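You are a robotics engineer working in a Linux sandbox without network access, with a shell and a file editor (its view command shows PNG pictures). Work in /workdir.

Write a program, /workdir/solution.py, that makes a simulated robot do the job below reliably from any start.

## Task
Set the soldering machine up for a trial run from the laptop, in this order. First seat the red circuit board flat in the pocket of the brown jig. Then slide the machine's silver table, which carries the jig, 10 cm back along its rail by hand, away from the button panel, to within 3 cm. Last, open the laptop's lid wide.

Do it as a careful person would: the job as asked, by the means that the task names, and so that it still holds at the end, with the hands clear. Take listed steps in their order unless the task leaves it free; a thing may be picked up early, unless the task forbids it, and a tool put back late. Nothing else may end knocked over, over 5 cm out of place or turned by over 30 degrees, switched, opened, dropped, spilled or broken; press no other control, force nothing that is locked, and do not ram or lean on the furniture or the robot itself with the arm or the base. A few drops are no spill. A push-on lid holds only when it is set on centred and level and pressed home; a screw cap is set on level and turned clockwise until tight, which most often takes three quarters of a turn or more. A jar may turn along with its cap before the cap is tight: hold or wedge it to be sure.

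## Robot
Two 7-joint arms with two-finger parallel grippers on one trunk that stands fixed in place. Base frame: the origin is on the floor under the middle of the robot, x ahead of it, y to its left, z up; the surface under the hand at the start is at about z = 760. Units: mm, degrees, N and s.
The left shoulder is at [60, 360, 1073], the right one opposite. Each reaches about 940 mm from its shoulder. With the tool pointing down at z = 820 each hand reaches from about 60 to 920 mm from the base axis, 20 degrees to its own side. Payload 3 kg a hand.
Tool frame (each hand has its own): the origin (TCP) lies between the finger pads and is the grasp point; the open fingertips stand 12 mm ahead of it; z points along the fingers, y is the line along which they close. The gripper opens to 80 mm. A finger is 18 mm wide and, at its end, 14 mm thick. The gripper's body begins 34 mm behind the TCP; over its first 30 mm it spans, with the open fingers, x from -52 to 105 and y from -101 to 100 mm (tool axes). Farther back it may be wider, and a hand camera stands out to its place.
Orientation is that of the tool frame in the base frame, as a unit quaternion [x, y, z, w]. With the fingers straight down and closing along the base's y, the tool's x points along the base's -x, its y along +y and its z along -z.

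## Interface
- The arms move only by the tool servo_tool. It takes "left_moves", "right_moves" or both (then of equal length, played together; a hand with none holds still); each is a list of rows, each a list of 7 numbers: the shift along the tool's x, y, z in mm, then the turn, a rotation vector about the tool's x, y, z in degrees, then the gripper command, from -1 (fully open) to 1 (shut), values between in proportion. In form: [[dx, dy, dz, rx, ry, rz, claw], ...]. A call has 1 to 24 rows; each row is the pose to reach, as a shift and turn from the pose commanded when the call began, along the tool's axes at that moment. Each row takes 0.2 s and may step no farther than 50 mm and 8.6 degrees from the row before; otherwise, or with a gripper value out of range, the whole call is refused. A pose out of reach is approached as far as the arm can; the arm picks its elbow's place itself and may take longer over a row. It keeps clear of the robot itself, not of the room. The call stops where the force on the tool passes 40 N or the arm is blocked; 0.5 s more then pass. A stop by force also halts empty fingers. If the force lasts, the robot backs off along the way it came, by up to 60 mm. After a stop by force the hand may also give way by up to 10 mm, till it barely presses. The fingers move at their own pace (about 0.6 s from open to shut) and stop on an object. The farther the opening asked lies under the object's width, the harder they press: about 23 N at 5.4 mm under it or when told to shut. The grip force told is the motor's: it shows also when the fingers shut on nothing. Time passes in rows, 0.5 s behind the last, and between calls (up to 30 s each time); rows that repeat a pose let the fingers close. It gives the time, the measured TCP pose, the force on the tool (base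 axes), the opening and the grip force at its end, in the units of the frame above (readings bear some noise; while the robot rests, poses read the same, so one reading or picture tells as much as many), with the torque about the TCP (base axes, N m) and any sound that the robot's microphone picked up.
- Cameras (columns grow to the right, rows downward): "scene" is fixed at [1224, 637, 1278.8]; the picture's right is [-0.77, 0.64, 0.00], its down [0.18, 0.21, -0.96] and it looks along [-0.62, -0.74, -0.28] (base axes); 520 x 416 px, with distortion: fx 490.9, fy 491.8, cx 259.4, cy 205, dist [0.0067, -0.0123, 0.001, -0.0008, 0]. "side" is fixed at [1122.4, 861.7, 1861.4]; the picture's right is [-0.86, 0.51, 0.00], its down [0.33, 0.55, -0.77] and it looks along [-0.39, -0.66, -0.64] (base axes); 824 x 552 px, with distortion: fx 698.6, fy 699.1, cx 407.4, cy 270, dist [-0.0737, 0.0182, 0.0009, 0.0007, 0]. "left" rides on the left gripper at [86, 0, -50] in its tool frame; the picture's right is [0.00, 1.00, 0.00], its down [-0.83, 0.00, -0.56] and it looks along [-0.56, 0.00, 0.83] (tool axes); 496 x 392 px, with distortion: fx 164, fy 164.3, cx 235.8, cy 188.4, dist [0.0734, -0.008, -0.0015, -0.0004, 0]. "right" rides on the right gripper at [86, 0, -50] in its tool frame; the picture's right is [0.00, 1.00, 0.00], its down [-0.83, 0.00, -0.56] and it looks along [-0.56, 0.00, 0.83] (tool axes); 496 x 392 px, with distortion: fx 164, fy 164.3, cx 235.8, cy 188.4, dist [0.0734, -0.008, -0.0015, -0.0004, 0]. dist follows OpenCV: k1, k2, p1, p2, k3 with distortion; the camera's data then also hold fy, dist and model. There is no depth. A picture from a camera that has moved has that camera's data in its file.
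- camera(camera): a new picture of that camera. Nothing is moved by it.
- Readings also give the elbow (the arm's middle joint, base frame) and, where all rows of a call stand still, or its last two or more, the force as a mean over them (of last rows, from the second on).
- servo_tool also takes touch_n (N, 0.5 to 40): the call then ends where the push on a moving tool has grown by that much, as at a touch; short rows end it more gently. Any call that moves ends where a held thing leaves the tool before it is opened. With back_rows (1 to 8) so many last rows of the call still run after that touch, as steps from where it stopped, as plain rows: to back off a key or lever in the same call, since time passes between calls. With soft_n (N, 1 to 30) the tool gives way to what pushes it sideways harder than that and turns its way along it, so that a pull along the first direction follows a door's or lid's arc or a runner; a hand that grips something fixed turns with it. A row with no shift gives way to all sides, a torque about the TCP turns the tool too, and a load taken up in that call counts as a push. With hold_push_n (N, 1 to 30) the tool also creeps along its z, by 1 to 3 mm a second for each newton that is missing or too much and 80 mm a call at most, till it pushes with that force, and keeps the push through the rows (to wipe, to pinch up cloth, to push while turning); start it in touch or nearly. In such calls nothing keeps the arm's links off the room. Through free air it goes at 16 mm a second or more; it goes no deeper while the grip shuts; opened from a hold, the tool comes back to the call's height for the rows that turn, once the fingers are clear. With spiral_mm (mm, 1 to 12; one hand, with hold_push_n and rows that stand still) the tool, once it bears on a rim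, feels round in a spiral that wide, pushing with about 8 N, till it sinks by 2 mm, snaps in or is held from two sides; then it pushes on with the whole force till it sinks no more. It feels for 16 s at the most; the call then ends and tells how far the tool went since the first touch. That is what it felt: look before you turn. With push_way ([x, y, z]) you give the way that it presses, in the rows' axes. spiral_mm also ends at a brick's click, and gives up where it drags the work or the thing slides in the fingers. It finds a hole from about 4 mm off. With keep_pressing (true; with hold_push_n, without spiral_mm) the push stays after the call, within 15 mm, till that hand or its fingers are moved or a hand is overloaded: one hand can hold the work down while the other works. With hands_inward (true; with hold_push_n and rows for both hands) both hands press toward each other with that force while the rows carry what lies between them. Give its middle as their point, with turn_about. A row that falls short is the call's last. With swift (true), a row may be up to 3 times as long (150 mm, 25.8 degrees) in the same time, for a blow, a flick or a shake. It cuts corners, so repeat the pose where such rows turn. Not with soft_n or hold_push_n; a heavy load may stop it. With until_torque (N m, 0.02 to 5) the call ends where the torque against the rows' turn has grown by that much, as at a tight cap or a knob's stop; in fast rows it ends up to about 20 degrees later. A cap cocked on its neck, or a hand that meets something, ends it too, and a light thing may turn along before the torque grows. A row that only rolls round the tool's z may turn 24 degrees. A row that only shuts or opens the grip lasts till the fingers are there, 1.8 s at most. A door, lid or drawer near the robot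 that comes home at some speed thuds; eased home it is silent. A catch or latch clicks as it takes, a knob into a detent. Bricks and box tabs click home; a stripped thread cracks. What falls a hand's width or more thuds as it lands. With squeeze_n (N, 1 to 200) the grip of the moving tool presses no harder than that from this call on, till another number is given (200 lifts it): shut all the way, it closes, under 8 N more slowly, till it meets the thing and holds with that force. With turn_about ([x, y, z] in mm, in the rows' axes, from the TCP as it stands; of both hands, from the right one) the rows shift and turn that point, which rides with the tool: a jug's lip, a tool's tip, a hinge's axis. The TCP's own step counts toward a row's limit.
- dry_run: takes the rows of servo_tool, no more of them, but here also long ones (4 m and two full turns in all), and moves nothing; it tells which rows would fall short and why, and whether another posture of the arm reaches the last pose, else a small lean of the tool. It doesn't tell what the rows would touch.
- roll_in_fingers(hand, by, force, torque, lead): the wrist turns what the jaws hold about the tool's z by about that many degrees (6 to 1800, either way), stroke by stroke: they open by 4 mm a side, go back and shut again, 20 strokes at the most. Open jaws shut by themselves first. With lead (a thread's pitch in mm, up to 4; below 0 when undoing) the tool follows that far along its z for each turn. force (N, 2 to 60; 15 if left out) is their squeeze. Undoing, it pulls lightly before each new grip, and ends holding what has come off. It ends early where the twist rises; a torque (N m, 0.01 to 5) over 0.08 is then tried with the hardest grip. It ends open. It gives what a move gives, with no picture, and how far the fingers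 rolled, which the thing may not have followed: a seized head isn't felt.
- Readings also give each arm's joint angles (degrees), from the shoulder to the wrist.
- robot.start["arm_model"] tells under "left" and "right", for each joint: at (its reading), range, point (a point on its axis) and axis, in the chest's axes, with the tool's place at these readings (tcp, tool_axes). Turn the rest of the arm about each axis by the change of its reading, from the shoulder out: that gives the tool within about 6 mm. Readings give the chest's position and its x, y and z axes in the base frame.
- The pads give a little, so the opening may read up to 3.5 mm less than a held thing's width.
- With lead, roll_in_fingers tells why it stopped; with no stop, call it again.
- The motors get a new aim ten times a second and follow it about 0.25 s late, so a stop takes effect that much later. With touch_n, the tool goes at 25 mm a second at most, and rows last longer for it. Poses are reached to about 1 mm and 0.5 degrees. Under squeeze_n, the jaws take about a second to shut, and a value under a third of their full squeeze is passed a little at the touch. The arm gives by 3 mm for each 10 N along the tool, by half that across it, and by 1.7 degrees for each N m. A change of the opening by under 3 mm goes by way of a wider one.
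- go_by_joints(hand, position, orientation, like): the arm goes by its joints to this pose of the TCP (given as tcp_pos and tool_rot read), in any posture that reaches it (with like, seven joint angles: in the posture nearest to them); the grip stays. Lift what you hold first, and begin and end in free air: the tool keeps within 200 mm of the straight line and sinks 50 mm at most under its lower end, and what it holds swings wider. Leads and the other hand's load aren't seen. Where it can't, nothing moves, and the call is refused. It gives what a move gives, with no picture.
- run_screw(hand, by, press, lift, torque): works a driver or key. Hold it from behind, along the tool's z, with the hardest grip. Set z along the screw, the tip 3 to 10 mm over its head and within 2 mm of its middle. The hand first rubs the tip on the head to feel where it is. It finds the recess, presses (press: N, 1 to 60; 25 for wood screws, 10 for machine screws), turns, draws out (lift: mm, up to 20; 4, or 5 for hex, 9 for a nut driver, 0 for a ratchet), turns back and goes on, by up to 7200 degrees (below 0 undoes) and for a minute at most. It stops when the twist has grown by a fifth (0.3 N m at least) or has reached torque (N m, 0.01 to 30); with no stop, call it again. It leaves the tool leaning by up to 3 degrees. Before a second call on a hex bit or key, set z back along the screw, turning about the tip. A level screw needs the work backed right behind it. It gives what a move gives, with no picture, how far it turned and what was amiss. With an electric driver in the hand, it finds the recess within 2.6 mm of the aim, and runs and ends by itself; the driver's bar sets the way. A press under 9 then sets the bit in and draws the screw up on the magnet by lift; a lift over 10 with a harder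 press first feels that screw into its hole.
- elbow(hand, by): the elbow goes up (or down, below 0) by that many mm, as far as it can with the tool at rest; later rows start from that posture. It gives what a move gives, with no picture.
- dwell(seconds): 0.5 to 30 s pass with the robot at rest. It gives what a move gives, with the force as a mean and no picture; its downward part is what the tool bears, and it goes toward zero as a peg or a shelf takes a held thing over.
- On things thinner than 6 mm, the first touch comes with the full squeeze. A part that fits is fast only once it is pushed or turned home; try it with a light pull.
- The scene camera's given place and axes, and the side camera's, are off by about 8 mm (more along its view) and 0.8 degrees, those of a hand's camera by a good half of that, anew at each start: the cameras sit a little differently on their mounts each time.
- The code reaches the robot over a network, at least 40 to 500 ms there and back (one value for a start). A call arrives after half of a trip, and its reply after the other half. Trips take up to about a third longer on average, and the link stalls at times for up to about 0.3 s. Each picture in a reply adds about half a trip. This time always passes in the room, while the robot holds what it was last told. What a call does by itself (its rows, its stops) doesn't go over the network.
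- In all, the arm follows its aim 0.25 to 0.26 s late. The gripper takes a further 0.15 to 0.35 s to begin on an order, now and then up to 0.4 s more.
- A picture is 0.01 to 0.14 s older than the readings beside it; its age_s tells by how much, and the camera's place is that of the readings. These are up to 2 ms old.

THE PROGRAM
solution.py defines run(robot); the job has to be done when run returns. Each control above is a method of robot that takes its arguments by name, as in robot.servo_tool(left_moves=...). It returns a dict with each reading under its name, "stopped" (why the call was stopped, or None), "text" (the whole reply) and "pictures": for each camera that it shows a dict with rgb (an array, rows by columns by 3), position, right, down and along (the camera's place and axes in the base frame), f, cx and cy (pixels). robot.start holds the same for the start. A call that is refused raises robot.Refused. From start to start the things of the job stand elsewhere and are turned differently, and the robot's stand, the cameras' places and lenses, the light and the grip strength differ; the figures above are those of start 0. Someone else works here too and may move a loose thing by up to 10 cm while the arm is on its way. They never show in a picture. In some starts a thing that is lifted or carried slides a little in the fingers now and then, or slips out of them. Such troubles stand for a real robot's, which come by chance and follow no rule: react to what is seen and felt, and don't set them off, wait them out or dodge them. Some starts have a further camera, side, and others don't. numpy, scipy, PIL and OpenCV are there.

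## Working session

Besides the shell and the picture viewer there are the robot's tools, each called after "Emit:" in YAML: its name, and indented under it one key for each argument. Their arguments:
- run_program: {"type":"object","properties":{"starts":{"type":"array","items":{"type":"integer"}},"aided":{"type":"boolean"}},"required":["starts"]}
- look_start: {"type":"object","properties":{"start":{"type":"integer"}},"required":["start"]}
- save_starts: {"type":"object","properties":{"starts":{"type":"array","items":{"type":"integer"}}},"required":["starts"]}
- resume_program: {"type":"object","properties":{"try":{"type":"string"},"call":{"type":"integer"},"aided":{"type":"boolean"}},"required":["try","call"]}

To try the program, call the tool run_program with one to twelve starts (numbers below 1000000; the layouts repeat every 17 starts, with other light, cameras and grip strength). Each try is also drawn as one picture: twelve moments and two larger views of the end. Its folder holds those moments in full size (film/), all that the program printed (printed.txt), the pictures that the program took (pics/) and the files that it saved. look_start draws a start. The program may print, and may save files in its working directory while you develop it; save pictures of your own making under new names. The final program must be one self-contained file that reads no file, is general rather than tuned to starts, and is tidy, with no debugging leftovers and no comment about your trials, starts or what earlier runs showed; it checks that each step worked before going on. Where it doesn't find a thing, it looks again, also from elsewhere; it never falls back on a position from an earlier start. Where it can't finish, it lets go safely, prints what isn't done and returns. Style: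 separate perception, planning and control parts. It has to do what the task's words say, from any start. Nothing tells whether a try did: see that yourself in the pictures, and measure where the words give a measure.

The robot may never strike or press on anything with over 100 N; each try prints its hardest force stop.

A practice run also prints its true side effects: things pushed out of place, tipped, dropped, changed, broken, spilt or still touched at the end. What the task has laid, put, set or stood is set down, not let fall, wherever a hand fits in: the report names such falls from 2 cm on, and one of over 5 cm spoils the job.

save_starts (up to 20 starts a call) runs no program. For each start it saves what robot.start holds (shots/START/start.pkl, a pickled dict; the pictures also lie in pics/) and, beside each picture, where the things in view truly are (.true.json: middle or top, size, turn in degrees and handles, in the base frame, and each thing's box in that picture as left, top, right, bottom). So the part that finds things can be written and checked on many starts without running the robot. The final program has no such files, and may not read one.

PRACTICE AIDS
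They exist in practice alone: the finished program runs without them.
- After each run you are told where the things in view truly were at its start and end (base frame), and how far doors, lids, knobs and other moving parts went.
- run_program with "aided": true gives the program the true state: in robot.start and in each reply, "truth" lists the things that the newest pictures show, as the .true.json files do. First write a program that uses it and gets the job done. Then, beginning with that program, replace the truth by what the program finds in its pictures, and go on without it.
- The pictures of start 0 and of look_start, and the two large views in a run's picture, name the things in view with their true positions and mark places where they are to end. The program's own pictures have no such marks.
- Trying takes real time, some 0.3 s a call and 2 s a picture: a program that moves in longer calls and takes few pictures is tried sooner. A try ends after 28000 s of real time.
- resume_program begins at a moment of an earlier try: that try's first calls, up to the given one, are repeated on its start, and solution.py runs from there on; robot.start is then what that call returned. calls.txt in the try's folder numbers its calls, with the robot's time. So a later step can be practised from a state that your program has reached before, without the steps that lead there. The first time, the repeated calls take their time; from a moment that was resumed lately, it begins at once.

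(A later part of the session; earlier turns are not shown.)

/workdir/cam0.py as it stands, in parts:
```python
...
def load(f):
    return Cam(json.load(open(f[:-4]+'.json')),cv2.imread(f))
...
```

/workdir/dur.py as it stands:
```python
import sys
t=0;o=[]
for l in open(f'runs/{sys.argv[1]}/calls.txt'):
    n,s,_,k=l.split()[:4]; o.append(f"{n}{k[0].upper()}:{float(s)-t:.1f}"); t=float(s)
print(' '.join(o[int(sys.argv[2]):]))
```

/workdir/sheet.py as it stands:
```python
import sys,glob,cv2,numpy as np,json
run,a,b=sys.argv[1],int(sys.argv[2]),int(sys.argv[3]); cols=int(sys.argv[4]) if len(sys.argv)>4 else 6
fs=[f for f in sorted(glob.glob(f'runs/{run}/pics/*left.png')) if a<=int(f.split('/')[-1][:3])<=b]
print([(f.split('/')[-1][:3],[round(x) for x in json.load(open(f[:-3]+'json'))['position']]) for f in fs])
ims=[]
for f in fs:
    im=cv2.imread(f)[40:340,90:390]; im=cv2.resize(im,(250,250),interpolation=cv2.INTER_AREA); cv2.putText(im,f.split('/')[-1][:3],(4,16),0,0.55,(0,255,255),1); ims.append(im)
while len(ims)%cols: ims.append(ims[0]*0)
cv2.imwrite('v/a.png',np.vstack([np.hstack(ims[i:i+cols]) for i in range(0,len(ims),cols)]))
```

```bash
cd /workdir; cat src/e_job.py
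```

```text
# ======================================================================================
# The job
# ======================================================================================

ATTEMPTS = 14


class BoardLost(Exception):
    """The board is not where it was, or not in the fingers: it has to be found anew."""


def holds_board(arm):
    return arm.opening < BOARD_SIZE[1] and abs(arm.gap - BOARD_SIZE[1]) < 5.0


def let_go(arm):
    """Open the hand, first setting down what it holds, and draw it clear."""
    if holds_board(arm):
        arm.feel(arm.pose.at_height(BENCH_Z), step=2.5)
    arm.set_opening(FULL_GAP)
    arm.feel(arm.pose.backed(50), force=8.0, step=5.0)


def park(arm):
    if not arm.is_at(REST[arm.side]):
        arm.set_opening(FULL_GAP)
        arm.travel(arm.pose.backed(70), REST[arm.side])


def find_jig(arm):
    """Find the jig, and calibrate the hand's camera on it."""
    for lookout in JIG_LOOKOUTS:
        arm.travel(lookout)
        jig = spot_jig(arm.look())
        if jig is None:
            continue
        arm.travel(hand_at(jig, (-10, 0, 100)))
        views = [arm.look()]
        jig = measure_jig(views[0], jig)
        if jig is not None:
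            for pose in calibration_poses(jig):
                arm.travel(pose)
                views.append(arm.look())
            jig = calibrate_on_jig(views, jig)
        if jig is not None:
            print('DBG jig', ps(jig), arm.eye.mount.round(2))
            return jig
        arm.rise_to(lookout.pos[2])
    raise Failure("the jig was not found")


def find_board(arm, machine, lookouts):
    """Find the board and hover over it."""
    heights = (BENCH_Z, machine.pos[2] - JIG_HEIGHT, machine.pos[2])
    for lookout in lookouts:
        arm.rise_to(machine.pos[2] + 60)
        arm.travel(lookout)
        centres = [np.array([*lookout.pos[:2], height + BOARD_HEIGHT]) for height in heights]
        rough = search_board(arm.look(), centres, 440, lambda pose: can_rest_at(pose, machine))
        print('DBG spot', ps(rough))
        board = rough and close_in_on_board(arm, rough, machine)
        if board:
            return board
    raise Failure("the red board was not found")


def close_in_on_board(arm, board, machine):
    """Come down over the board in stages, looking each time, until it lies still under the fingers."""
    far, near = 110.0, 22.0
    height = far
    for _ in range(8):
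        board = for_wrist(board, arm.side)
        goal = viewpoint(board, height, machine)
        if np.linalg.norm((goal.pos - arm.pose.pos)[:2]) > 25 or goal.angle(arm.pose) > 20:
            arm.rise_to(goal.pos[2] + 30)
            arm.travel(*turning_forwards(arm.pose, goal.at_height(arm.pose.pos[2])))
        arm.travel(goal)
        seen = measure_board(arm.look(), board, 145, 180)
        seen = seen if seen and can_rest_at(seen, machine) else None
        print('DBG close', height, ps(seen))
        if seen and height == near and seen.distance(board) < 6 and seen.angle(board) < 4:
            return seen
        if not seen and height == far:
            break
        board, height = (seen, near) if seen else (board, far)
    return None


def drag_board(arm, contact, path, opening):
    """Press both fingertips on the board at `contact`, and draw it along a path by friction."""
    arm.set_opening(opening)
    arm.travel(contact.shifted(18 * UP))
    arm.feel(contact.shifted(-5 * UP))
    rise = arm.pose.pos[2] - contact.pos[2]
    arm.press([pose.shifted(rise * UP) for pose in [contact] * 4 + path], -UP, 6.0)
    arm.shift(18 * UP)
    arm.set_opening(FULL_GAP)


def reach_round_board(arm, board, machine, wrong_way_up):
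    """Bring the open fingers down on both sides of the board.  Gives the board's pose as seen then.

    If the panel, or a thing under one finger, bars every grip, the board is dragged away from it.
    One that is the wrong way up offers less to grip, and its parts hide its edges from so low a view.
    """
    shift, turn = off_the_panel(board, machine)
    for grip in grips(board, machine):
        above = over_board(board, 5.0, *grip)
        if arm.pose.angle(above) > 3 or arm.pose.distance(above) > 25:
            arm.feel(over_board(board, 25.0, *grip), step=5.0)
        if arm.feel(above, step=5.0) or arm.feel(above) or arm.feel(over_board(board, -GRIP_DEPTH, *grip)):
            arm.press([arm.pose] * 5, arm.pose.axis(2), 3.0)
        seen = board if wrong_way_up else measure_board(arm.look(), board, 12)
        print('DBG down', np.round(grip), ps(seen), seen and round(grip_depth(arm.pose.inverse() * seen), 1), arm.read("torque"), arm.read("contact_force"), arm.pose.pos)
        if seen is None or seen.distance(board) > 4:
            raise BoardLost
        if grip_depth(arm.pose.inverse() * seen) > (0.7 if wrong_way_up else 3.5):
            return seen
        shift, turn = off_the_obstacle(board, arm.read("torque"))
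        arm.move(above)
    first, last = dragging_stroke(board, machine, shift, turn)
    print('DBG free', ps(board), ps(first), ps(last))
    arm.travel(arm.pose.at_height(first.pos[2] + 40), first.shifted(40 * UP))
    drag_board(arm, first, glide(first, last, 20), 48.0)
    raise BoardLost


def carry(arm, *goals, step=40.0):
    arrived = holds_board(arm) and arm.move(*goals, step=step)
    if not holds_board(arm):
        raise BoardLost
    if not arrived:
        raise Failure(f"the board could not be carried: {arm.readings['stopped']}")


def pick_board(arm, board, machine, wrong_way_up):
    """Grip the board by its long edges and lift it.  Gives its pose in the tool frame."""
    board = reach_round_board(arm, board, machine, wrong_way_up)
    held = arm.pose.inverse() * board
    arm.set_opening(0.0)
    carry(arm, arm.pose.shifted(30 * UP), step=15.0)
    return board_in_hand(arm.look(), held)


def turn_board_over(holder, other, held, place):
    """Pass the board to the other hand, which lays it on a free place of the bench, its other face up."""
    try:
        carry(holder, holder.pose.at_height(max(holder.pose.pos[2], HANDOVER.pos[2])), HANDOVER)
        board = other_face(holder.pose * board_in_hand(holder.look(), held))
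        grip = second_grip(board, holder.pose)
        if other.travel(grip.backed(120), grip.backed(25)) and not other.feel(grip):
            other.set_opening(0.0)
        print('DBG hand', other.pose.distance(grip), other.gap, holder.gap, other.readings['stopped'])
        if holds_board(other):
            holder, other, held = other, holder, other.pose.inverse() * board
        park(other)
        laid = for_wrist(place, holder.side) * held.inverse()
        carry(holder, laid.at_height(HANDOVER.pos[2]), laid.shifted(15 * UP))
        let_go(holder)
    finally:
        for arm in (other, holder):
            if not holds_board(arm):
                park(arm)


def look_past_board(arm, held):
    """One picture tells how the board sits in the fingers.  Gives that, and the view without the board."""
    if not holds_board(arm):
        raise BoardLost
    view = arm.look()
    held = board_in_hand(view, held)
    view.hide((view.tool * held).at([corner - depth * UP for corner in BOARD_CORNERS for depth in (0, 6)]))
    return held, view


def follow_jig(arm, held, jig):
    """Look from higher up for a jig that has been moved, and bring the board over it.  Gives its pose."""
    for lookout in lookouts_past_board(jig):
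        carry(arm, lookout)
        held, view = look_past_board(arm, held)
        found = measure_jig(view, jig)
        print('DBG follow', ps(found))
        if found:
            jig = found.at_height(jig.pos[2])
            break
    over_jig = to_seat(arm.pose, arm.pose * held, jig, CARRY_HEIGHT)
    carry(arm, over_jig.at_height(arm.pose.pos[2]), over_jig)
    return jig


def lower_board(arm, jig, held):
    """Line the board up with the pocket while lowering it until the fingertips are at the rim, and let go."""
    held, view = look_past_board(arm, held)
    if not remeasure_jig(view, jig, JIG_OUTLINE, least_quality=0.35):
        jig = follow_jig(arm, held, jig)
        held, view = look_past_board(arm, held)
    jig = track_jig(view, jig)
    for clearance, tolerance in ((10.0, 1.2), (2.0, 0.55)):
        for _ in range(6):
            arm.feel(to_seat(arm.pose, arm.pose * held, jig, grip_depth(held) + clearance), force=4.0, step=4.0)
            held, view = look_past_board(arm, held)
            jig = track_jig(view, jig)
            error = seat_error(arm.pose * held, jig)
            print('DBG lower', clearance, ps(error), round(corner_miss(error), 2), bool(arm.readings['stopped']))
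            if corner_miss(error) < tolerance and error.pos[2] < grip_depth(held) + clearance + 1.0:
                break
    arm.set_opening(BOARD_SIZE[1] + 3.5)
    arm.shift(15 * UP, step=8.0)
    arm.set_opening(FULL_GAP)
    return jig


def settle_board(arm, jig):
    """Look at the jig from above, and coax a board that hangs on its rim into the pocket.

    Gives the jig's pose, and whether the board lies flat in it.
    """
    for tries_left in (3, 2, 1, 0):
        arm.rise_to(jig.pos[2] + 35)
        arm.travel(hand_at(jig, (10, 0, 50)))
        view = arm.look()
        jig = remeasure_jig(view, jig, JIG_OUTSIDE) or measure_jig(view, jig) or jig
        board = measure_board(view, jig, 16)
        print('DBG seat', ps(board and seat_error(board, jig)))
        if not board or corner_miss(seat_error(board, jig)) > 10:
            break
        seated = is_seated(seat_error(board, jig))
        if is_wrong_way_up(view, board):
            if seated:
                raise Failure("the board has fallen into the pocket the wrong way up")
            break
        if seated:
            return jig, True
        if tries_left:
            drag_board(arm, *coaxing_stroke(board, jig))
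    return jig, False


def seat_board(arm, helper, machine):
    """Put the board into the pocket, fetching it anew whenever it is lost.  Gives the jig's pose."""
    jig, lookouts, first_place = machine, BOARD_LOOKOUTS, None
    for _ in range(ATTEMPTS):
        board = find_board(arm, machine, lookouts)
        wrong_way_up = is_wrong_way_up(arm.look(), board)
        first_place = first_place or board.levelled().at_height(BENCH_Z + BOARD_HEIGHT)
        try:
            held = pick_board(arm, board, machine, wrong_way_up)
            if wrong_way_up:
                turn_board_over(arm, helper, held, first_place)
            else:
                carry(arm, *carry_route(arm.pose, held, jig, machine))
                jig = lower_board(arm, jig, held)
        except BoardLost:
            print('DBG lost', arm.gap, arm.pose.pos)
            let_go(arm)
        lookouts = [hand_down(*arm.pose.pos[:2], 1060), *BOARD_LOOKOUTS]
        if machine.inverse().at(arm.pose.pos)[0] > PANEL_FRONT:
            jig, seated = settle_board(arm, jig)
            if seated:
                return jig
    raise Failure("the board would not go into the pocket")


def touch_table_edge(arm, machine):
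    """Bring the shut fingers down in front of the table, and forward until they meet its edge."""
    arm.opening = 0.0
    for distance in (45, 70, 110, 150):
        before_edge = at_table_edge(machine, distance)
        arm.travel(before_edge.shifted(75 * UP))
        if not arm.feel(before_edge, step=5.0) and arm.feel(at_table_edge(machine, -10)):
            return
        arm.rise_to(before_edge.pos[2] + 75)
    raise Failure("the table's edge was not felt")


def push_table(arm, machine):
    """Push the table back by its front edge, and feel for that edge again.  Gives the way it has gone."""
    touch_table_edge(arm, machine)
    start, back = arm.pose, machine.axis(0)
    for _ in range(3):
        for _ in range(2):
            if not arm.shift((TABLE_TRAVEL - (arm.pose.pos - start.pos) @ back) * back, step=6.0):
                break
        arm.shift(-15 * back)
        arm.feel(start.shifted(1.5 * TABLE_TRAVEL * back))
        way = (arm.pose.pos - start.pos) @ back
        print('DBG way', way)
        if way > TABLE_TRAVEL - 8.0:
            break
    arm.shift(-25 * back)
    arm.shift(80 * UP, step=40.0)
    arm.opening = FULL_GAP
    return way


def refind_jig(arm, expected):
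    """The jig's pose after the push, found by way of the board in it."""
    for place, reach in (((-5, 0, 60), 25), ((-50, 0, 130), 120)):
        arm.travel(hand_at(expected, place))
        view = arm.look()
        board = measure_board(view, expected, reach, 50)
        jig = remeasure_jig(view, board.levelled().at_height(expected.pos[2]) if board else expected, JIG_OUTSIDE)
        if jig:
            return jig
    raise Failure("the jig was not found again after the push")


def slide_table(arm, machine, jig):
    """Slide the table back, and see that the jig has come along with the board still seated."""
    way = push_table(arm, machine)
    if abs(way - TABLE_TRAVEL) > 25.0:
        raise Failure(f"the table went {way:.0f} mm")
    if not settle_board(arm, refind_jig(arm, jig.shifted(way * machine.axis(0))))[1]:
        raise Failure("the board came out of its seat")


def find_laptop(arm):
    """Find the shut laptop.  Gives the point of its lid's front edge where the finger is to catch it."""
    for lookout in LAPTOP_LOOKOUTS:
        arm.travel(lookout)
        lid = measure_laptop(arm.look())
        if lid:
            arm.travel(hand_at(lid, (-LID_SIZE[0] / 2, 0, 215)))
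            lid = measure_laptop(arm.look())
        if lid:
            print('DBG lid', ps(lid))
            return (lid * Pose.level((-LID_SIZE[0] / 2, LID_CATCH_SIDE, 0), 0)).at_height(BENCH_Z + LAPTOP_HEIGHT)
    raise Failure("the laptop was not found")


def feel_lid_edge(arm, edge):
    """Touch the lid's top and then its front face.  Gives the edge as felt, or None."""
    heel = LOWER_PAD_TIP + (0, FINGER_THICKNESS, 0)
    arm.travel(at_lid_edge(edge, 35, 90), at_lid_edge(edge, 35, 45))
    if not (arm.feel(at_lid_edge(edge, 35, 14), step=5.0) or arm.feel(at_lid_edge(edge, 35, -4), step=2.5)):
        return None
    edge = edge.shifted(edge.inverse().at(arm.pose.at(heel))[2] * UP)
    in_front = at_lid_edge(edge, -28, -7)
    arm.move(at_lid_edge(edge, 30, 14), at_lid_edge(edge, -28, 14), step=20.0)
    if arm.feel(in_front, step=4.0) or arm.feel(in_front) or not arm.feel(at_lid_edge(edge, 22, -7)):
        return None
    print('DBG edge', ps(edge), edge.inverse().at(arm.pose.at(LOWER_PAD_TIP)))
    return edge.shifted((edge.inverse().at(arm.pose.at(LOWER_PAD_TIP))[0] + 0.8) * edge.axis(0))


def catch_lid(arm, edge, force):
    """Raise the lid a little with the pad pressed on its edge.  True if the finger then gets under it."""
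    arm.press([arm.pose] * 6, edge.axis(0), force)
    arm.press(glide(arm.pose, arm.pose.shifted(LID_FIRST_LIFT * UP), 18), edge.axis(0), force)
    under = hooking_lid(edge, LID_CATCH_ANGLE)
    arm.shift(-20 * edge.axis(0), step=10.0)
    arm.move(under.shifted(-26 * edge.axis(0)), step=10.0, turn=4.0)
    if arm.feel(under, force=3.0):
        print('DBG blocked', edge.inverse().at(arm.pose.at(LOWER_PAD_TIP)))
        arm.shift(-20 * edge.axis(0))
        return False
    return True


def swing_lid(arm, edge, start):
    """Follow the lid's arc from an angle to the goal, and draw the hand back."""
    arc = [hooking_lid(edge, angle) for angle in np.arange(start, LID_GOAL + 1, 2.0)]
    arm.move(*arc, step=15.0, turn=4.0)
    print('DBG arc', arm.pose.distance(arc[-1]), arm.readings['stopped'], arm.read('joint angles'))
    arm.move(arm.pose.backed(130), step=20.0)


def inspect_lid(arm, edge):
    """How far the lid stands open, or None if its screen is not seen."""
    hinge = hinge_of(edge) * Pose.level((0, -LID_CATCH_SIDE, 0), 0)
    for lookout in lid_lookouts(hinge):
        arm.travel(lookout)
        angle = measure_lid_angle(arm.look(), hinge)
        print('DBG angle', angle, ps(hinge))
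        if angle:
            return angle
    return None


def ease_lid_shut(arm, edge):
    """Lower a lid that has been left ajar, so that it can be found and caught as at first."""
    arm.rise_to(edge.pos[2] + 150)
    arm.travel(at_lid_edge(edge, 60, 150))
    for height, step in ((16, 5.0), (4, 1.0)):
        arm.feel(at_lid_edge(edge, 60, height), force=7.0, step=step)
    arm.shift(120 * UP, step=30.0)


def open_laptop(arm):
    """Open the lid wide: from shut, or on from where an earlier swing has left it."""
    edge = angle = None
    for force in LID_CATCH_FORCES:
        if angle:
            start = angle - 12.0
            arm.travel(hooking_lid(edge, start).backed(70))
            arm.feel(hooking_lid(edge, start), step=5.0)
        else:
            if edge:
                ease_lid_shut(arm, edge)
            start = LID_CATCH_ANGLE
            edge = feel_lid_edge(arm, find_laptop(arm))
            if not (edge and catch_lid(arm, edge, force)):
                arm.shift(120 * UP, step=30.0)
                continue
        swing_lid(arm, edge, start)
        angle = inspect_lid(arm, edge)
        if angle and angle >= LID_WIDE:
            return
    raise Failure("the lid would not open wide")


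def run(robot):
    readings = dict(robot.start)
    left, right = Arm(robot, readings, "left"), Arm(robot, readings, "right")
    undone = ["seat the board", "slide the table back", "open the laptop", "draw the hands clear"]
    try:
        right.travel(REST["right"])
        machine = find_jig(left)
        jig = seat_board(left, right, machine)
        undone.pop(0)
        slide_table(left, machine, jig)
        undone.pop(0)
        park(left)
        open_laptop(right)
        undone.pop(0)
        park(right)
        print("Done: the board is seated, the table is slid back and the laptop is open.")
    except (Failure, robot.Refused) as reason:
        for arm in (left, right):
            let_go(arm)
        print(f"Not done: {', '.join(undone)} ({reason}).")
```

View /workdir/runs/042_start246/film.png

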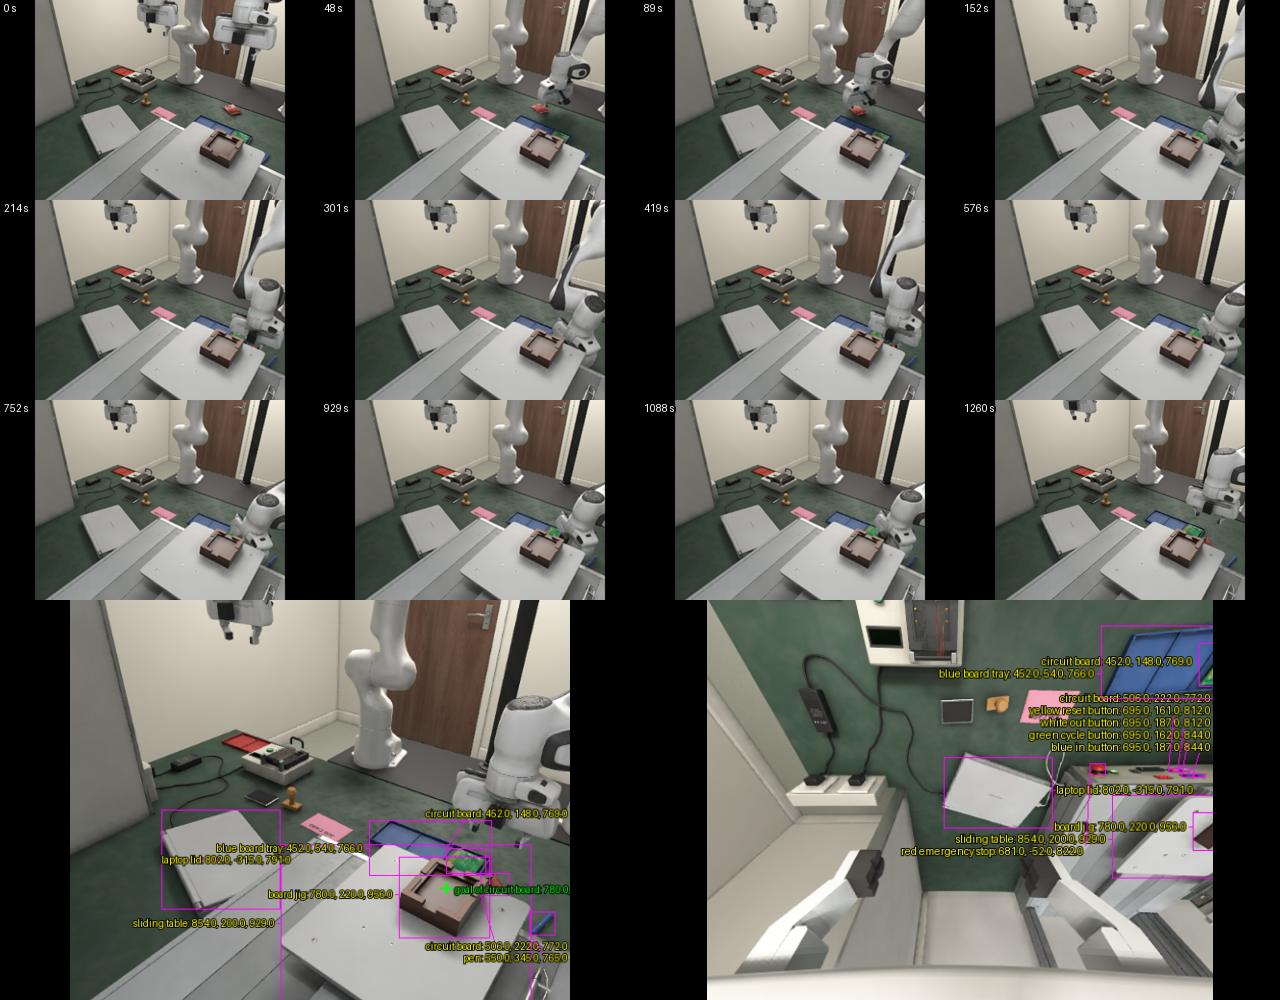

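```bash
cd /workdir; python3 dur.py 042_start246 0 | cut -c1-2500; python3 sheet.py 042_start246 0 130 6
```

```text
1S:2.3 2S:1.7 3C:0.4 4S:2.8 5C:0.4 6S:3.6 7C:0.4 8S:2.8 9C:0.4 10S:2.8 11C:0.5 12S:2.5 13C:0.5 14S:11.1 15S:3.7 16C:0.4 17S:5.6 18S:2.1 19C:0.6 20S:2.1 21C:0.4 22S:2.5 23S:1.5 24S:1.3 25C:0.6 26C:0.7 27S:2.2 28S:1.3 29S:2.3 30C:0.4 31S:2.2 32S:1.7 33C:0.4 34S:2.8 35S:1.8 36S:3.3 37S:2.0 38S:3.3 39C:0.4 40S:5.7 41S:1.9 42C:0.4 43S:2.1 44C:0.4 45C:0.8 46S:2.1 47S:1.5 48S:1.9 49C:0.4 50S:2.3 51S:1.8 52C:0.4 53S:6.1 54S:1.7 55S:1.7 56S:3.3 57S:1.5 58C:0.4 59S:2.0 60S:1.5 61C:0.4 62S:3.9 63C:0.5 64S:2.7 65C:0.4 66S:3.1 67S:2.2 68C:0.4 69S:1.9 70C:0.4 71C:2.3 72S:2.6 73S:2.1 74S:1.3 75S:1.8 76S:2.0 77S:1.3 78S:2.0 79S:1.3 80S:1.6 81S:1.9 82S:1.4 83S:2.1 84S:1.3 85S:1.7 86S:1.9 87S:1.3 88S:1.4 89S:1.5 90S:1.8 91S:2.0 92S:1.3 93S:2.2 94S:1.3 95S:1.6 96S:2.0 97S:1.3 98S:3.5 99S:1.9 100S:2.0 101S:1.3 102S:1.3 103S:3.7 104S:1.3 105S:1.8 106S:1.9 107S:1.4 108S:2.2 109S:1.6 110S:1.3 111S:1.7 112S:5.7 113S:1.3 114S:1.6 115S:1.2 116S:3.4 117S:2.2 118S:1.3 119C:0.5 120S:3.5 121S:1.9 122C:0.5 123S:1.9 124C:0.5 125C:0.8 126S:2.5 127S:2.1 128S:1.4 129S:1.7 130S:2.0 131S:1.3 132S:1.9 133S:1.3 134S:1.7 135S:1.9 136S:1.3 137S:2.2 138S:1.4 139S:1.6 140S:2.1 141S:1.4 142S:1.5 143S:1.3 144S:1.7 145S:2.0 146S:1.3 147S:2.3 148S:1.4 149S:1.6 150S:2.0 151S:1.4 152S:3.5 153S:2.1 154S:1.4 155S:1.6 156S:2.0 157S:1.3 158S:3.9 159S:2.2 160S:1.5 161S:1.8 162S:1.9 163S:1.4 164S:2.1 165S:1.5 166S:1.3 167S:1.8 168S:5.7 169S:1.3 170S:1.7 171S:1.0 172S:3.4 173S:2.2 174S:1.4 175C:0.4 176S:3.1 177S:2.2 178C:0.5 179S:2.0 180C:0.5 181C:2.1 182S:2.9 183S:2.0 184S:1.3 185S:1.7 186S:1.9 187S:1.4 188S:2.1 189S:1.4 190S:1.7 191S:2.1 192S:1.3 193S:2.1 194S:1.4 195S:1.6 196S:2.0 197S:1.3 198S:1.3 199S:1.3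 200S:1.8 201S:1.9 202S:1.3 203S:2.2 204S:1.4 205S:1.5 206S:1.9 207S:1.4 208S:3.5 209S:1.9 210S:1.3 211S:1.8 212S:2.0 213S:1.4 214S:4.0 215S:2.1 216S:1.3 217S:1.7 218S:1.9 219S:1.3 220S:2.1 221S:1.6 222S:1.3 223S:1.7 224S:5.6 225S:1.3 226S:1.8 227S:1.2 228S:3.2 229S:2.1 230S:1.4 231C:0.5 232S:2.8 233S:1.9 234C:0.4 235S:1.9 236C:0.4 237C:0.7 238S:2.6 239S:2.1 240S:1.4 241S:1.7 242S:2.0 243S:1.3 244S:1.9 245S:1.3 246S:1.8 247S:1.9 248S:1.3 249S:2.1 250S:1.4 251S:1.6 252S:2.0 253S:1.3 254S:1.5 255S:1.3 256S:1.7 257S:1.9 258S:1.4 259S:2.1 260S:1.3 261S:1.8 262S:1.9 263S:1.4 264S:3.5 265S:1.9 266S:1.3 267S:1.8 268S:1.9 269S:1.3 270S:3.9 271S:2.0 272S:1.3 273S:1.7 274S:2.0 275S:1.4 276S:2.4 277S:1.5 278S:1.4 279S:1.9 280S:5.8 281S:1.3 282S:1.5 283S:1.2 284S:3.3 285S:2.1 286S:1.3 287C:0.5 288S:2.8 289S:1.9 290C:0
[('000', [476, 145, 1231]), ('003', [477, 238, 1225]), ('006', [678, 209, 1117]), ('008', [742, 170, 1050]), ('011', [698, 218, 1047]), ('013', [742, 268, 1050]), ('016', [719, 218, 1047]), ('020', [218, 1, 1131]), ('024', [306, 140, 945]), ('026', [307, 138, 852]), ('031', [335, 89, 852]), ('033', [335, 89, 852]), ('038', [336, 87, 821]), ('041', [336, 87, 850]), ('049', [284, 65, 1105]), ('053', [355, 82, 942]), ('055', [360, 84, 851]), ('056', [360, 84, 851]), ('062', [360, 83, 822]), ('065', [361, 82, 851]), ('073', [708, 217, 1066]), ('076', [656, 219, 1104]), ('079', [218, -1, 1136]), ('081', [378, 199, 1135]), ('085', [464, 310, 942]), ('087', [463, 313, 856]), ('088', [463, 313, 856])]
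```

```bash
cd /workdir; cat src/c_plan.py
```

```text
# ======================================================================================
# Planning
# ======================================================================================

SHOULDERS = {"left": np.array([60.0, 360.0]), "right": np.array([60.0, -360.0])}
PANEL_FRONT = -97.0
STOP_BUTTON_SIDE = -240.0
STOP_BUTTON_LENGTH = 20.0
GRIP_DEPTH = 7.0
CARRY_HEIGHT = 36.0
LOW_CARRY_Z = BENCH_Z + 90.0
FRONT_SPOT = np.array([-205.0, 0.0, 0.0])
FINGER_STAGGER = 28.0
TABLE_TRAVEL = 100.0
TABLE_EDGE_DEPTH = JIG_HEIGHT + 6.0
LID_GOAL = 127.0
LID_WIDE = 117.0
LID_CATCH_SIDE = -100.0
LID_CATCH_LEAN = 15.0
LID_CATCH_ANGLE = 5.5
LID_CATCH_FORCES = (11.0, 12.0, 13.0, 13.0, 13.0)
LID_FIRST_LIFT = 34.0
LID_HOOK_DEPTH = 13.0
LOWER_PAD_TIP = np.array([0.0, FULL_GAP / 2, FINGERTIP])


def hand_turn(lean=0.0, roll=0.0):
    """Fingers down in a thing's frame, then leant towards its x and rolled about their own length."""
    return Rotation.from_euler("YZ", (180.0 - lean, roll), degrees=True)


def hand_at(frame, place, yaw=0.0, lean=0.0, roll=0.0, point=(0.0, 0.0, 0.0)):
    """The tool pose that puts a point of the tool at a place in a thing's frame."""
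    turn = Rotation.from_euler("z", yaw, degrees=True) * hand_turn(lean, roll)
    return frame * Pose(np.array(place, float) - turn.apply(point), turn)


def hand_down(x, y, z, yaw=0.0):
    return hand_at(Pose.level((x, y, z), yaw), (0, 0, 0))


REST = {"left": hand_down(480, 330, 1150), "right": hand_down(540, -480, 1180)}
HANDOVER = hand_at(Pose.level((420, 0, 970), -90), (0, 0, 0), lean=90)
JIG_LOOKOUTS = [hand_down(560, y, 1180) for y in (240, 100, 400, -50)]
BOARD_LOOKOUTS = [hand_down(x, y, 1090) for x, y in ((300, 0), (460, 200), (380, -140), (620, 220), (760, 220),
                                                     (520, 400), (560, -40))]
LAPTOP_LOOKOUTS = [hand_down(x, y, 1120) for x, y in ((620, -280), (620, -420), (560, -150), (480, -330))]


def calibration_poses(jig):
    """Views of the jig that differ enough in orientation to tell how the camera is mounted."""
    return [hand_at(jig, (10, 10, 50), yaw=45), hand_at(jig, (0, 0, 78), lean=20),
            hand_at(jig, (10, -10, 50), yaw=-45), hand_at(jig, (10, 0, 45))]


def lookouts_past_board(jig):
    """Poses from which a jig that has been moved is not hidden by the board in the hand."""
    return [hand_at(jig, place) for place in ((45, 0, 110), (115, 0, 110), (-25, 0, 110))]


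def for_wrist(board, side):
    """The board's pose with its x in the half circle that this side's wrist turns to with ease."""
    heading = np.degrees(np.arctan2(*(board.pos[:2] - SHOULDERS[side])[::-1]))
    return facing(board, min(0.0, heading + 5.0) if side == "left" else max(0.0, heading - 5.0))


def turning_forwards(tool, goal):
    """The way to a goal.  A wide turn of the hand goes by its forward pose, so the wrist is not wound up."""
    return [hand_down(*tool.pos), goal] if tool.angle(goal) > 150 else [goal]


def over_board(board, height, along=0.0, across=0.0, lean=0.0):
    """Open fingers at both long edges of the board, their tips `height` short of its upper face."""
    return hand_at(board, (along, across, 0), lean=lean, point=(0, 0, FINGERTIP + height))


def body_is_clear(tool, machine):
    """Whether the gripper's body keeps off the things on the bench and off the machine's panel.

    `machine` is the pose of the jig on the table at its front stop.
    """
    corners = tool.at(BODY_CORNERS)
    low, high = machine.inverse().at(corners).min(0), machine.inverse().at(corners).max(0)
    at_stop_button = low[1] < STOP_BUTTON_SIDE and high[0] > PANEL_FRONT - STOP_BUTTON_LENGTH
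    at_panel = (high[0] > PANEL_FRONT or at_stop_button) and low[2] < 5 - JIG_HEIGHT
    return corners[:, 2].min() > BENCH_Z + 22 and not at_panel


def can_rest_at(board, machine):
    """Whether something could bear the board there: the bench or a tray, the table or the jig."""
    lowest = board.at(BOARD_CORNERS)[:, 2].min()
    behind_panel = machine.inverse().at(board.pos)[0] - PANEL_FRONT
    on_bench = behind_panel < 20 and -20 < lowest - BENCH_Z < 50
    return on_bench or (behind_panel > -20 and -45 < lowest - machine.pos[2] < 35)


def viewpoint(board, height, machine):
    """A pose with the fingers down, `height` above the board's highest corner, from which to see it."""
    top = np.array([*board.pos[:2], board.at(BOARD_CORNERS)[:, 2].max()])
    if top[2] > machine.pos[2] - 45:
        top[2] = max(top[2], machine.pos[2] - 10)
    poses = [over_board(Pose.level(top, board.yaw), height)]
    poses += [over_board(Pose.level(top, machine.yaw), height, -back) for back in range(0, 120, 20)]
    return next((pose for pose in poses if body_is_clear(pose, machine)), poses[-1])


def grips(board, machine):
    """Ways to grip the board, as arguments of over_board, the best first."""
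    uphill = 1 if board.axis(0)[2] > 0 else -1
    places = [(0, 0), (20 * uphill, 0), (0, 2.5), (0, -2.5), (-20 * uphill, 0), (32 * uphill, 0), (-32 * uphill, 0)]
    upright = float(np.degrees(np.arcsin(board.axis(0)[2])))
    leans = (0.0, -upright / 2, -upright, 12 - upright, -12 - upright)
    for along, across in places:
        for lean in leans:
            if body_is_clear(over_board(board, -GRIP_DEPTH, along, across, lean), machine):
                yield along, across, lean
                break


def grip_depth(held):
    """How far the fingertips reach beyond the board's upper face, for its pose in the tool frame."""
    tips = [(side * FINGER_WIDTH / 2, 0, FINGERTIP) for side in (-0.6, 0.6)]
    return -held.inverse().at(tips)[:, 2].min()


def carry_route(tool, held, jig, machine):
    """Low over the bench to the machine's front, up, and in over the jig."""
    over_jig = to_seat(tool, tool * held, jig, CARRY_HEIGHT)
    front = to_seat(tool, tool * held, machine.shifted(machine.rot.apply(FRONT_SPOT)), CARRY_HEIGHT)
    if machine.inverse().at(tool.pos)[0] > FRONT_SPOT[0]:
        return [tool.at_height(max(tool.pos[2], over_jig.pos[2])), over_jig]
    return [tool.at_height(LOW_CARRY_Z), front.at_height(LOW_CARRY_Z), front, over_jig]


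def off_the_panel(board, machine):
    """The shift and the turn that bring a board near the panel towards where it can be gripped."""
    way = (machine.at(FRONT_SPOT) - board.pos) * (1, 1, 0)
    return way * min(1.0, 25.0 / np.linalg.norm(way)), -seat_error(board, machine).yaw


def off_the_obstacle(board, torque):
    """The same for a board beside a thing on which one finger has come down; the torque tells which."""
    return -18.0 * np.sign(board.axis(0) @ torque) * board.levelled().axis(1), 0.0


def dragging_stroke(board, machine, shift, turn):
    """First and last pose of fingertips that drag the board, turning it as far as the panel leaves room."""
    for back, share in ((0, 0.5), (20, 0.5), (20, 0.3), (20, 0.15), (20, 0), (30, 0), (40, 0)):
        spot = Pose.level(board.pos - back * machine.axis(0), machine.yaw)
        first, last = (hand_at(spot, (0, 0, 0), side * share * turn, point=(0, 0, FINGERTIP)) for side in (-1, 1))
        if body_is_clear(first, machine) and body_is_clear(last.shifted(shift), machine):
            break
    return first, last.shifted(shift)


def other_face(board):
    return board * Pose(-BOARD_THICKNESS * UP, Rotation.from_euler("x", 180, degrees=True))


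def second_grip(board, first):
    """Where the other hand can grip the board beside the fingers of the first."""
    along = board.inverse().at(first.pos)[0]
    return over_board(board, -GRIP_DEPTH, along - np.copysign(FINGER_STAGGER, along))


def to_seat(tool, board, jig, height):
    """The tool pose that brings the board over the pocket, level, its top `height` above the rim."""
    return jig.shifted(height * UP) * board.inverse() * tool


def seat_error(board, jig):
    """The board's pose in the jig's frame."""
    return facing(jig.inverse() * board, 0.0)


def corner_miss(error):
    """How far the board's worst corner is from its place in the pocket, seen from above."""
    return float(np.abs(error.at(BOARD_CORNERS) - BOARD_CORNERS)[:, :2].max())


def is_seated(error):
    return corner_miss(error) < 4.0 and error.tilt < 1.5 and error.pos[2] < 2.2


def coaxing_stroke(board, jig):
    """For fingertips on a board that hangs in the jig: over the pocket, and round in a small circle.

    A board on the rim is held at its middle.  One that is wedged, with its parts on the ledge and an
    edge sunk below it, is levered level by one fingertip on its highest edge.
    Gives the first touch, the path and the opening.
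    """
    spot, opening = (0.0, 0.0), 25.0
    if board.tilt > 4.0:
        edge = max((BOARD_CORNERS + np.roll(BOARD_CORNERS, 1, 0)) / 2, key=lambda point: board.at(point)[2])
        board = board.levelled().at_height(board.at(edge)[2])
        spot, opening = (edge[0], edge[1] + np.sign(edge[1]) * FINGER_THICKNESS / 2), 0.0
    contact = over_board(board, 0.0, *spot)
    over = to_seat(contact, board, jig, seat_error(board, jig).pos[2])
    circle = [over.shifted(1.5 * np.array([np.cos(a), np.sin(a), 0])) for a in np.arange(9) * np.pi / 4]
    return contact, glide(contact, over, 8) + circle + [over], opening


def at_table_edge(jig, distance):
    """Shut fingertips at the height of the table's plate, at a distance in front of the jig."""
    return hand_at(jig, (-JIG_SIZE[0] / 2 - distance, 0, -TABLE_EDGE_DEPTH), lean=20,
                   point=(-FINGER_WIDTH / 2, 0, FINGERTIP))


def at_lid_edge(edge, x, z, lean=LID_CATCH_LEAN):
    """The open hand with the tip of its lower pad at (x, z) from a point on the shut lid's front edge."""
    return hand_at(edge, (x, 0, z), lean=lean, roll=-90, point=LOWER_PAD_TIP)


def hinge_of(edge):
    return edge * Pose.level((HINGE_RADIUS, 0, -HINGE_DEPTH), 0)


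def hooking_lid(edge, angle):
    """The hand that bears the lid at an angle: first on its pad, later with its tip on the bezel."""
    lean = np.interp(angle, (10, 35, 90, 130), (30, 33, 52, 62))
    lid = lid_pose(hinge_of(edge), angle)
    rim = edge.inverse().at(lid.at((-HINGE_RADIUS, 0, HINGE_DEPTH - LID_THICKNESS)))
    slope = np.radians(min(lean, 90 - angle))
    return at_lid_edge(edge, rim[0] + LID_HOOK_DEPTH * np.sin(slope), rim[2] - LID_HOOK_DEPTH * np.cos(slope), lean)


def lid_lookouts(hinge):
    return [hand_at(hinge, (-170, -190, 160), yaw=35, lean=30), hand_at(hinge, (-170, 0, 270), lean=20)]


def glide(start, goal, count):
    """So many evenly spaced poses on the straight way to the goal."""
    swing = (start.rot.inv() * goal.rot).as_rotvec()
    return [Pose(start.pos + share * (goal.pos - start.pos), start.rot * Rotation.from_rotvec(share * swing))
            for share in np.arange(1, count + 1) / count]


def interpolate(start, goals, step, turn):
    """Poses along straight lines through the goals, no more than `step` and `turn` apart."""
    poses = []
    for goal in goals:
        poses += glide(start, goal, int(max(start.distance(goal) / step, start.angle(goal) / turn)) + 1)
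        start = goal
    return poses
```

View /workdir/v/a.png

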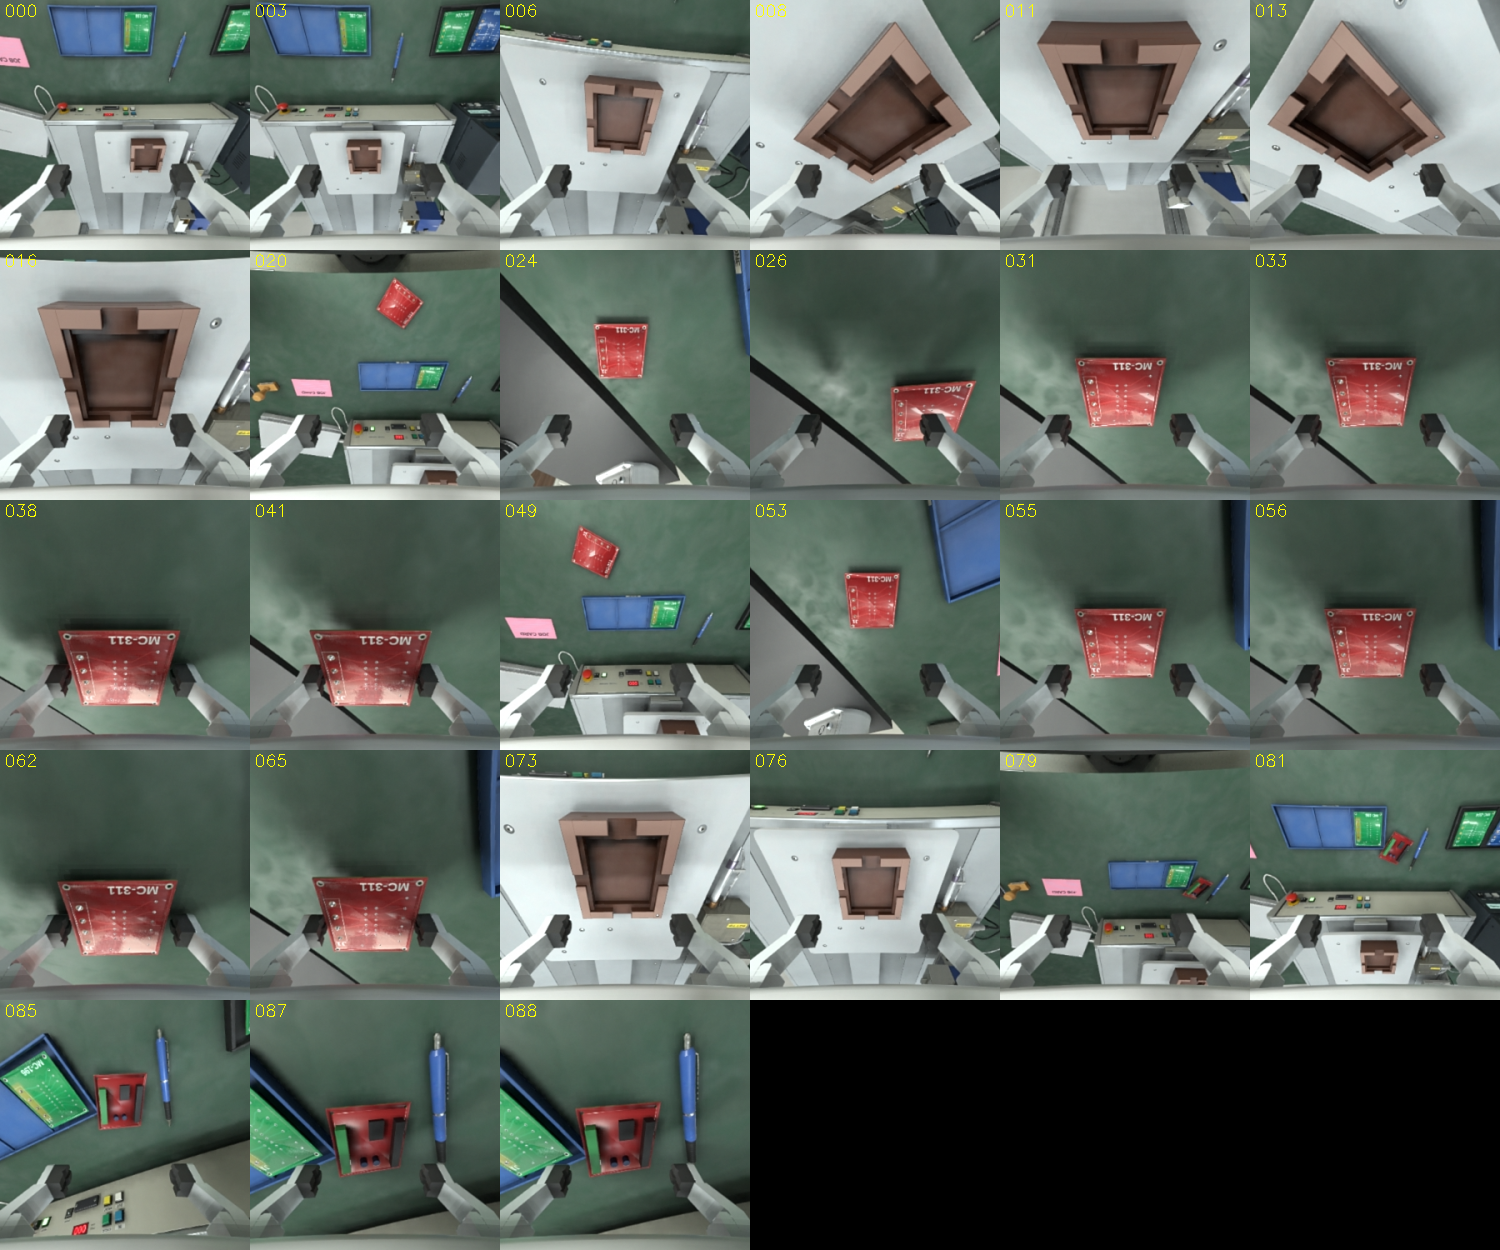

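```bash
cd /workdir; cat src/d_ctrl.py; ls runs/042_start246/pics | grep left.png | tr '\n' ' '
```

```text
# ======================================================================================
# Control
# ======================================================================================

MAX_ROWS = 24
POSTURE_CHANGE_Z = BENCH_Z + 360.0


class Arm:
    """One arm with its gripper and its hand camera."""

    def __init__(self, robot, readings, side):
        self.robot, self.readings, self.side = robot, readings, side
        self.opening = FULL_GAP
        picture = readings["pictures"].get(side) or robot.camera(camera=side)["pictures"][side]
        self.eye = Eye(picture, self.pose)

    def read(self, name):
        return self.readings[f"{self.side}_{name}"]

    @property
    def pose(self):
        return Pose(np.array(self.read("tcp_pos"), float), Rotation.from_quat(self.read("tool_rot")))

    @property
    def gap(self):
        return self.read("finger_gap")

    def look(self):
        return View(self.robot.camera(camera=self.side)["pictures"][self.side], self.eye, self.pose, self.gap)

    def _rows(self, origin, poses):
        claw = 1.0 - 2.0 * self.opening / FULL_GAP
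        steps = [origin.inverse() * pose for pose in poses]
        return {f"{self.side}_moves": [[*step.pos.tolist(), *step.rot.as_rotvec(degrees=True).tolist(), claw]
                                       for step in steps]}

    def play(self, poses, **options):
        """Go through closely spaced poses.  True unless the arm was stopped on the way."""
        origin = self.pose
        for first in range(0, len(poses), MAX_ROWS):
            part = poses[first:first + MAX_ROWS]
            self.readings.update(self.robot.servo_tool(**self._rows(origin, part), **options))
            if self.readings["stopped"]:
                return False
            origin = part[-1]
        return True

    def move(self, *goals, step=45.0, turn=8.0, **options):
        """Go through the goals in straight lines and come to rest.  True unless stopped."""
        return self.play(interpolate(self.pose, goals, step, turn) + [goals[-1]], **options)

    def travel(self, *goals):
        """Go through free air.  Where the straight way is beyond the joints, change the posture high up."""
        goal = goals[-1]
        if not self.move(*goals):
            raise Failure(f"the {self.side} arm was stopped: {self.readings['stopped']}")
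        if not self.is_at(goal):
            self.move(goal)
        if not self.is_at(goal):
            high = goal.at_height(max(goal.pos[2], POSTURE_CHANGE_Z))
            self.rise_to(high.pos[2])
            with contextlib.suppress(self.robot.Refused):
                self.readings.update(self.robot.go_by_joints(hand=self.side, position=high.pos.tolist(),
                                                             orientation=high.rot.as_quat().tolist()))
            self.move(goal)
        return self.is_at(goal)

    def is_at(self, goal):
        return self.pose.distance(goal) < 6.0 and self.pose.angle(goal) < 3.0

    def feel(self, goal, force=2.5, step=3.0):
        """Go slowly towards the goal.  True if something was touched on the way."""
        return not self.move(goal, step=step, turn=2.0, touch_n=force)

    def shift(self, vector, step=20.0):
        return self.move(self.pose.shifted(vector), step=step)

    def rise_to(self, height):
        if self.pose.pos[2] < height:
            self.shift((height - self.pose.pos[2]) * UP, step=40.0)

    def press(self, poses, way, force):
        """Go through the poses while pushing in a direction with a steady force."""
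        return self.play(poses, hold_push_n=force, push_way=self.pose.rot.inv().apply(way).tolist())

    def set_opening(self, opening):
        self.opening = opening
        self.play([self.pose])
000_left.png 003_left.png 006_left.png 008_left.png 011_left.png 013_left.png 016_left.png 020_left.png 024_left.png 026_left.png 031_left.png 033_left.png 038_left.png 041_left.png 049_left.png 053_left.png 055_left.png 056_left.png 062_left.png 065_left.png 073_left.png 076_left.png 079_left.png 081_left.png 085_left.png 087_left.png 088_left.png 145_left.png 149_left.png 151_left.png 152_left.png 208_left.png 211_left.png 213_left.png 214_left.png 269_left.png 272_left.png 274_left.png 275_left.png 329_left.png 332_left.png 334_left.png 335_left.png 363_left.png 366_left.png 368_left.png 369_left.png 422_left.png 425_left.png 427_left.png 428_left.png 480_left.png 484_left.png 486_left.png 487_left.png 539_left.png 542_left.png 544_left.png 545_left.png 572_left.png 575_left.png 577_left.png 578_left.png 630_left.png 633_left.png 635_left.png 636_left.png 688_left.png 691_left.png 693_left.png 694_left.png 
```

```bash
cd /workdir; python3 - <<'E'
import cv2,numpy as np,json
ims=[]
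for n in [88,152,214,275,335,369,428,487,545,578,636,694]:
    f=f'runs/042_start246/pics/{n:03d}_left.png'
    im=cv2.imread(f)[100:330,120:380]; im=cv2.resize(im,(390,345),interpolation=cv2.INTER_CUBIC); cv2.putText(im,str(n),(4,16),0,0.55,(0,255,255),1); ims.append(im)
    print(n,[round(x) for x in json.load(open(f[:-3]+'json'))['position']])
cv2.imwrite('v/a.png',np.vstack([np.hstack(ims[i:i+4]) for i in range(0,12,4)]))
E
sed -n 68,122p runs/042_start246/calls.txt | cut -c1-200; cat calls.py
```

```text
88 [463, 313, 856]
152 [459, 306, 857]
214 [458, 304, 860]
275 [458, 300, 857]
335 [459, 299, 858]
369 [456, 300, 857]
428 [453, 296, 856]
487 [449, 288, 860]
545 [445, 285, 858]
578 [442, 278, 860]
636 [442, 279, 859]
694 [441, 274, 860]
68 131.3 s camera
69 133.2 s servo_tool
70 133.6 s camera
71 135.9 s camera
72 138.5 s servo_tool
73 140.6 s servo_tool
74 141.9 s servo_tool
75 143.7 s servo_tool
76 145.7 s servo_tool
77 147.0 s servo_tool
78 149.0 s servo_tool
79 150.3 s servo_tool
80 151.9 s servo_tool
81 153.8 s servo_tool
82 155.2 s servo_tool
83 157.3 s servo_tool
84 158.6 s servo_tool
85 160.3 s servo_tool
86 162.2 s servo_tool
87 163.5 s servo_tool
88 164.9 s servo_tool
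89 166.4 s servo_tool
90 168.2 s servo_tool
91 170.2 s servo_tool
92 171.5 s servo_tool
93 173.7 s servo_tool
94 175.0 s servo_tool
95 176.6 s servo_tool
96 178.6 s servo_tool
97 179.9 s servo_tool
98 183.4 s servo_tool
99 185.3 s servo_tool
100 187.3 s servo_tool
101 188.6 s servo_tool
102 189.9 s servo_tool
103 193.6 s servo_tool
104 194.9 s servo_tool
105 196.7 s servo_tool
106 198.6 s servo_tool
107 200.0 s servo_tool
108 202.2 s servo_tool
109 203.8 s servo_tool
110 205.1 s servo_tool
111 206.8 s servo_tool
112 212.5 s servo_tool
113 213.8 s servo_tool
114 215.4 s servo_tool
115 216.6 s servo_tool
116 220.0 s servo_tool
117 222.2 s servo_tool
118 223.5 s servo_tool
119 224.0 s camera
120 227.5 s servo_tool
121 229.4 s servo_tool
122 229.9 s camera
import pickle,sys,numpy as np
np.set_printoptions(suppress=True,linewidth=200)
log=pickle.load(open(sys.argv[1]+'/log.pkl','rb')); a,b=int(sys.argv[2]),int(sys.argv[3]); s=sys.argv[4] if len(sys.argv)>4 else 'left'
for k,(n,kw,o) in enumerate(log):
    if not a<=k<=b: continue
    if n=='camera':
        T=[(t['name'][:7],t.get('centre') or t.get('top'),t.get('yaw'),t.get('tilt')) for t in o.get('truth',[]) if t['name']=='board jig' or (t['name']=='circuit board' and t['size'][2]==12)]
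        print(k,'cam',T)
    else:
        m=kw.get(s+'_moves'); ex={x:y for x,y in kw.items() if 'moves' not in x}
        print(k,n[:5],len(m) if m else '',round(m[-1][6],2) if m else '',ex or '',o[s+'_tcp_pos'],'F',o[s+'_contact_force'],'gap',o[s+'_finger_gap'],o[s+'_grip_force'],(o['stopped'] or '')[:90], [l for l in o['text'].split('\n') if 'sound' in l.lower() or 'heard' in l.lower()] or '')
```

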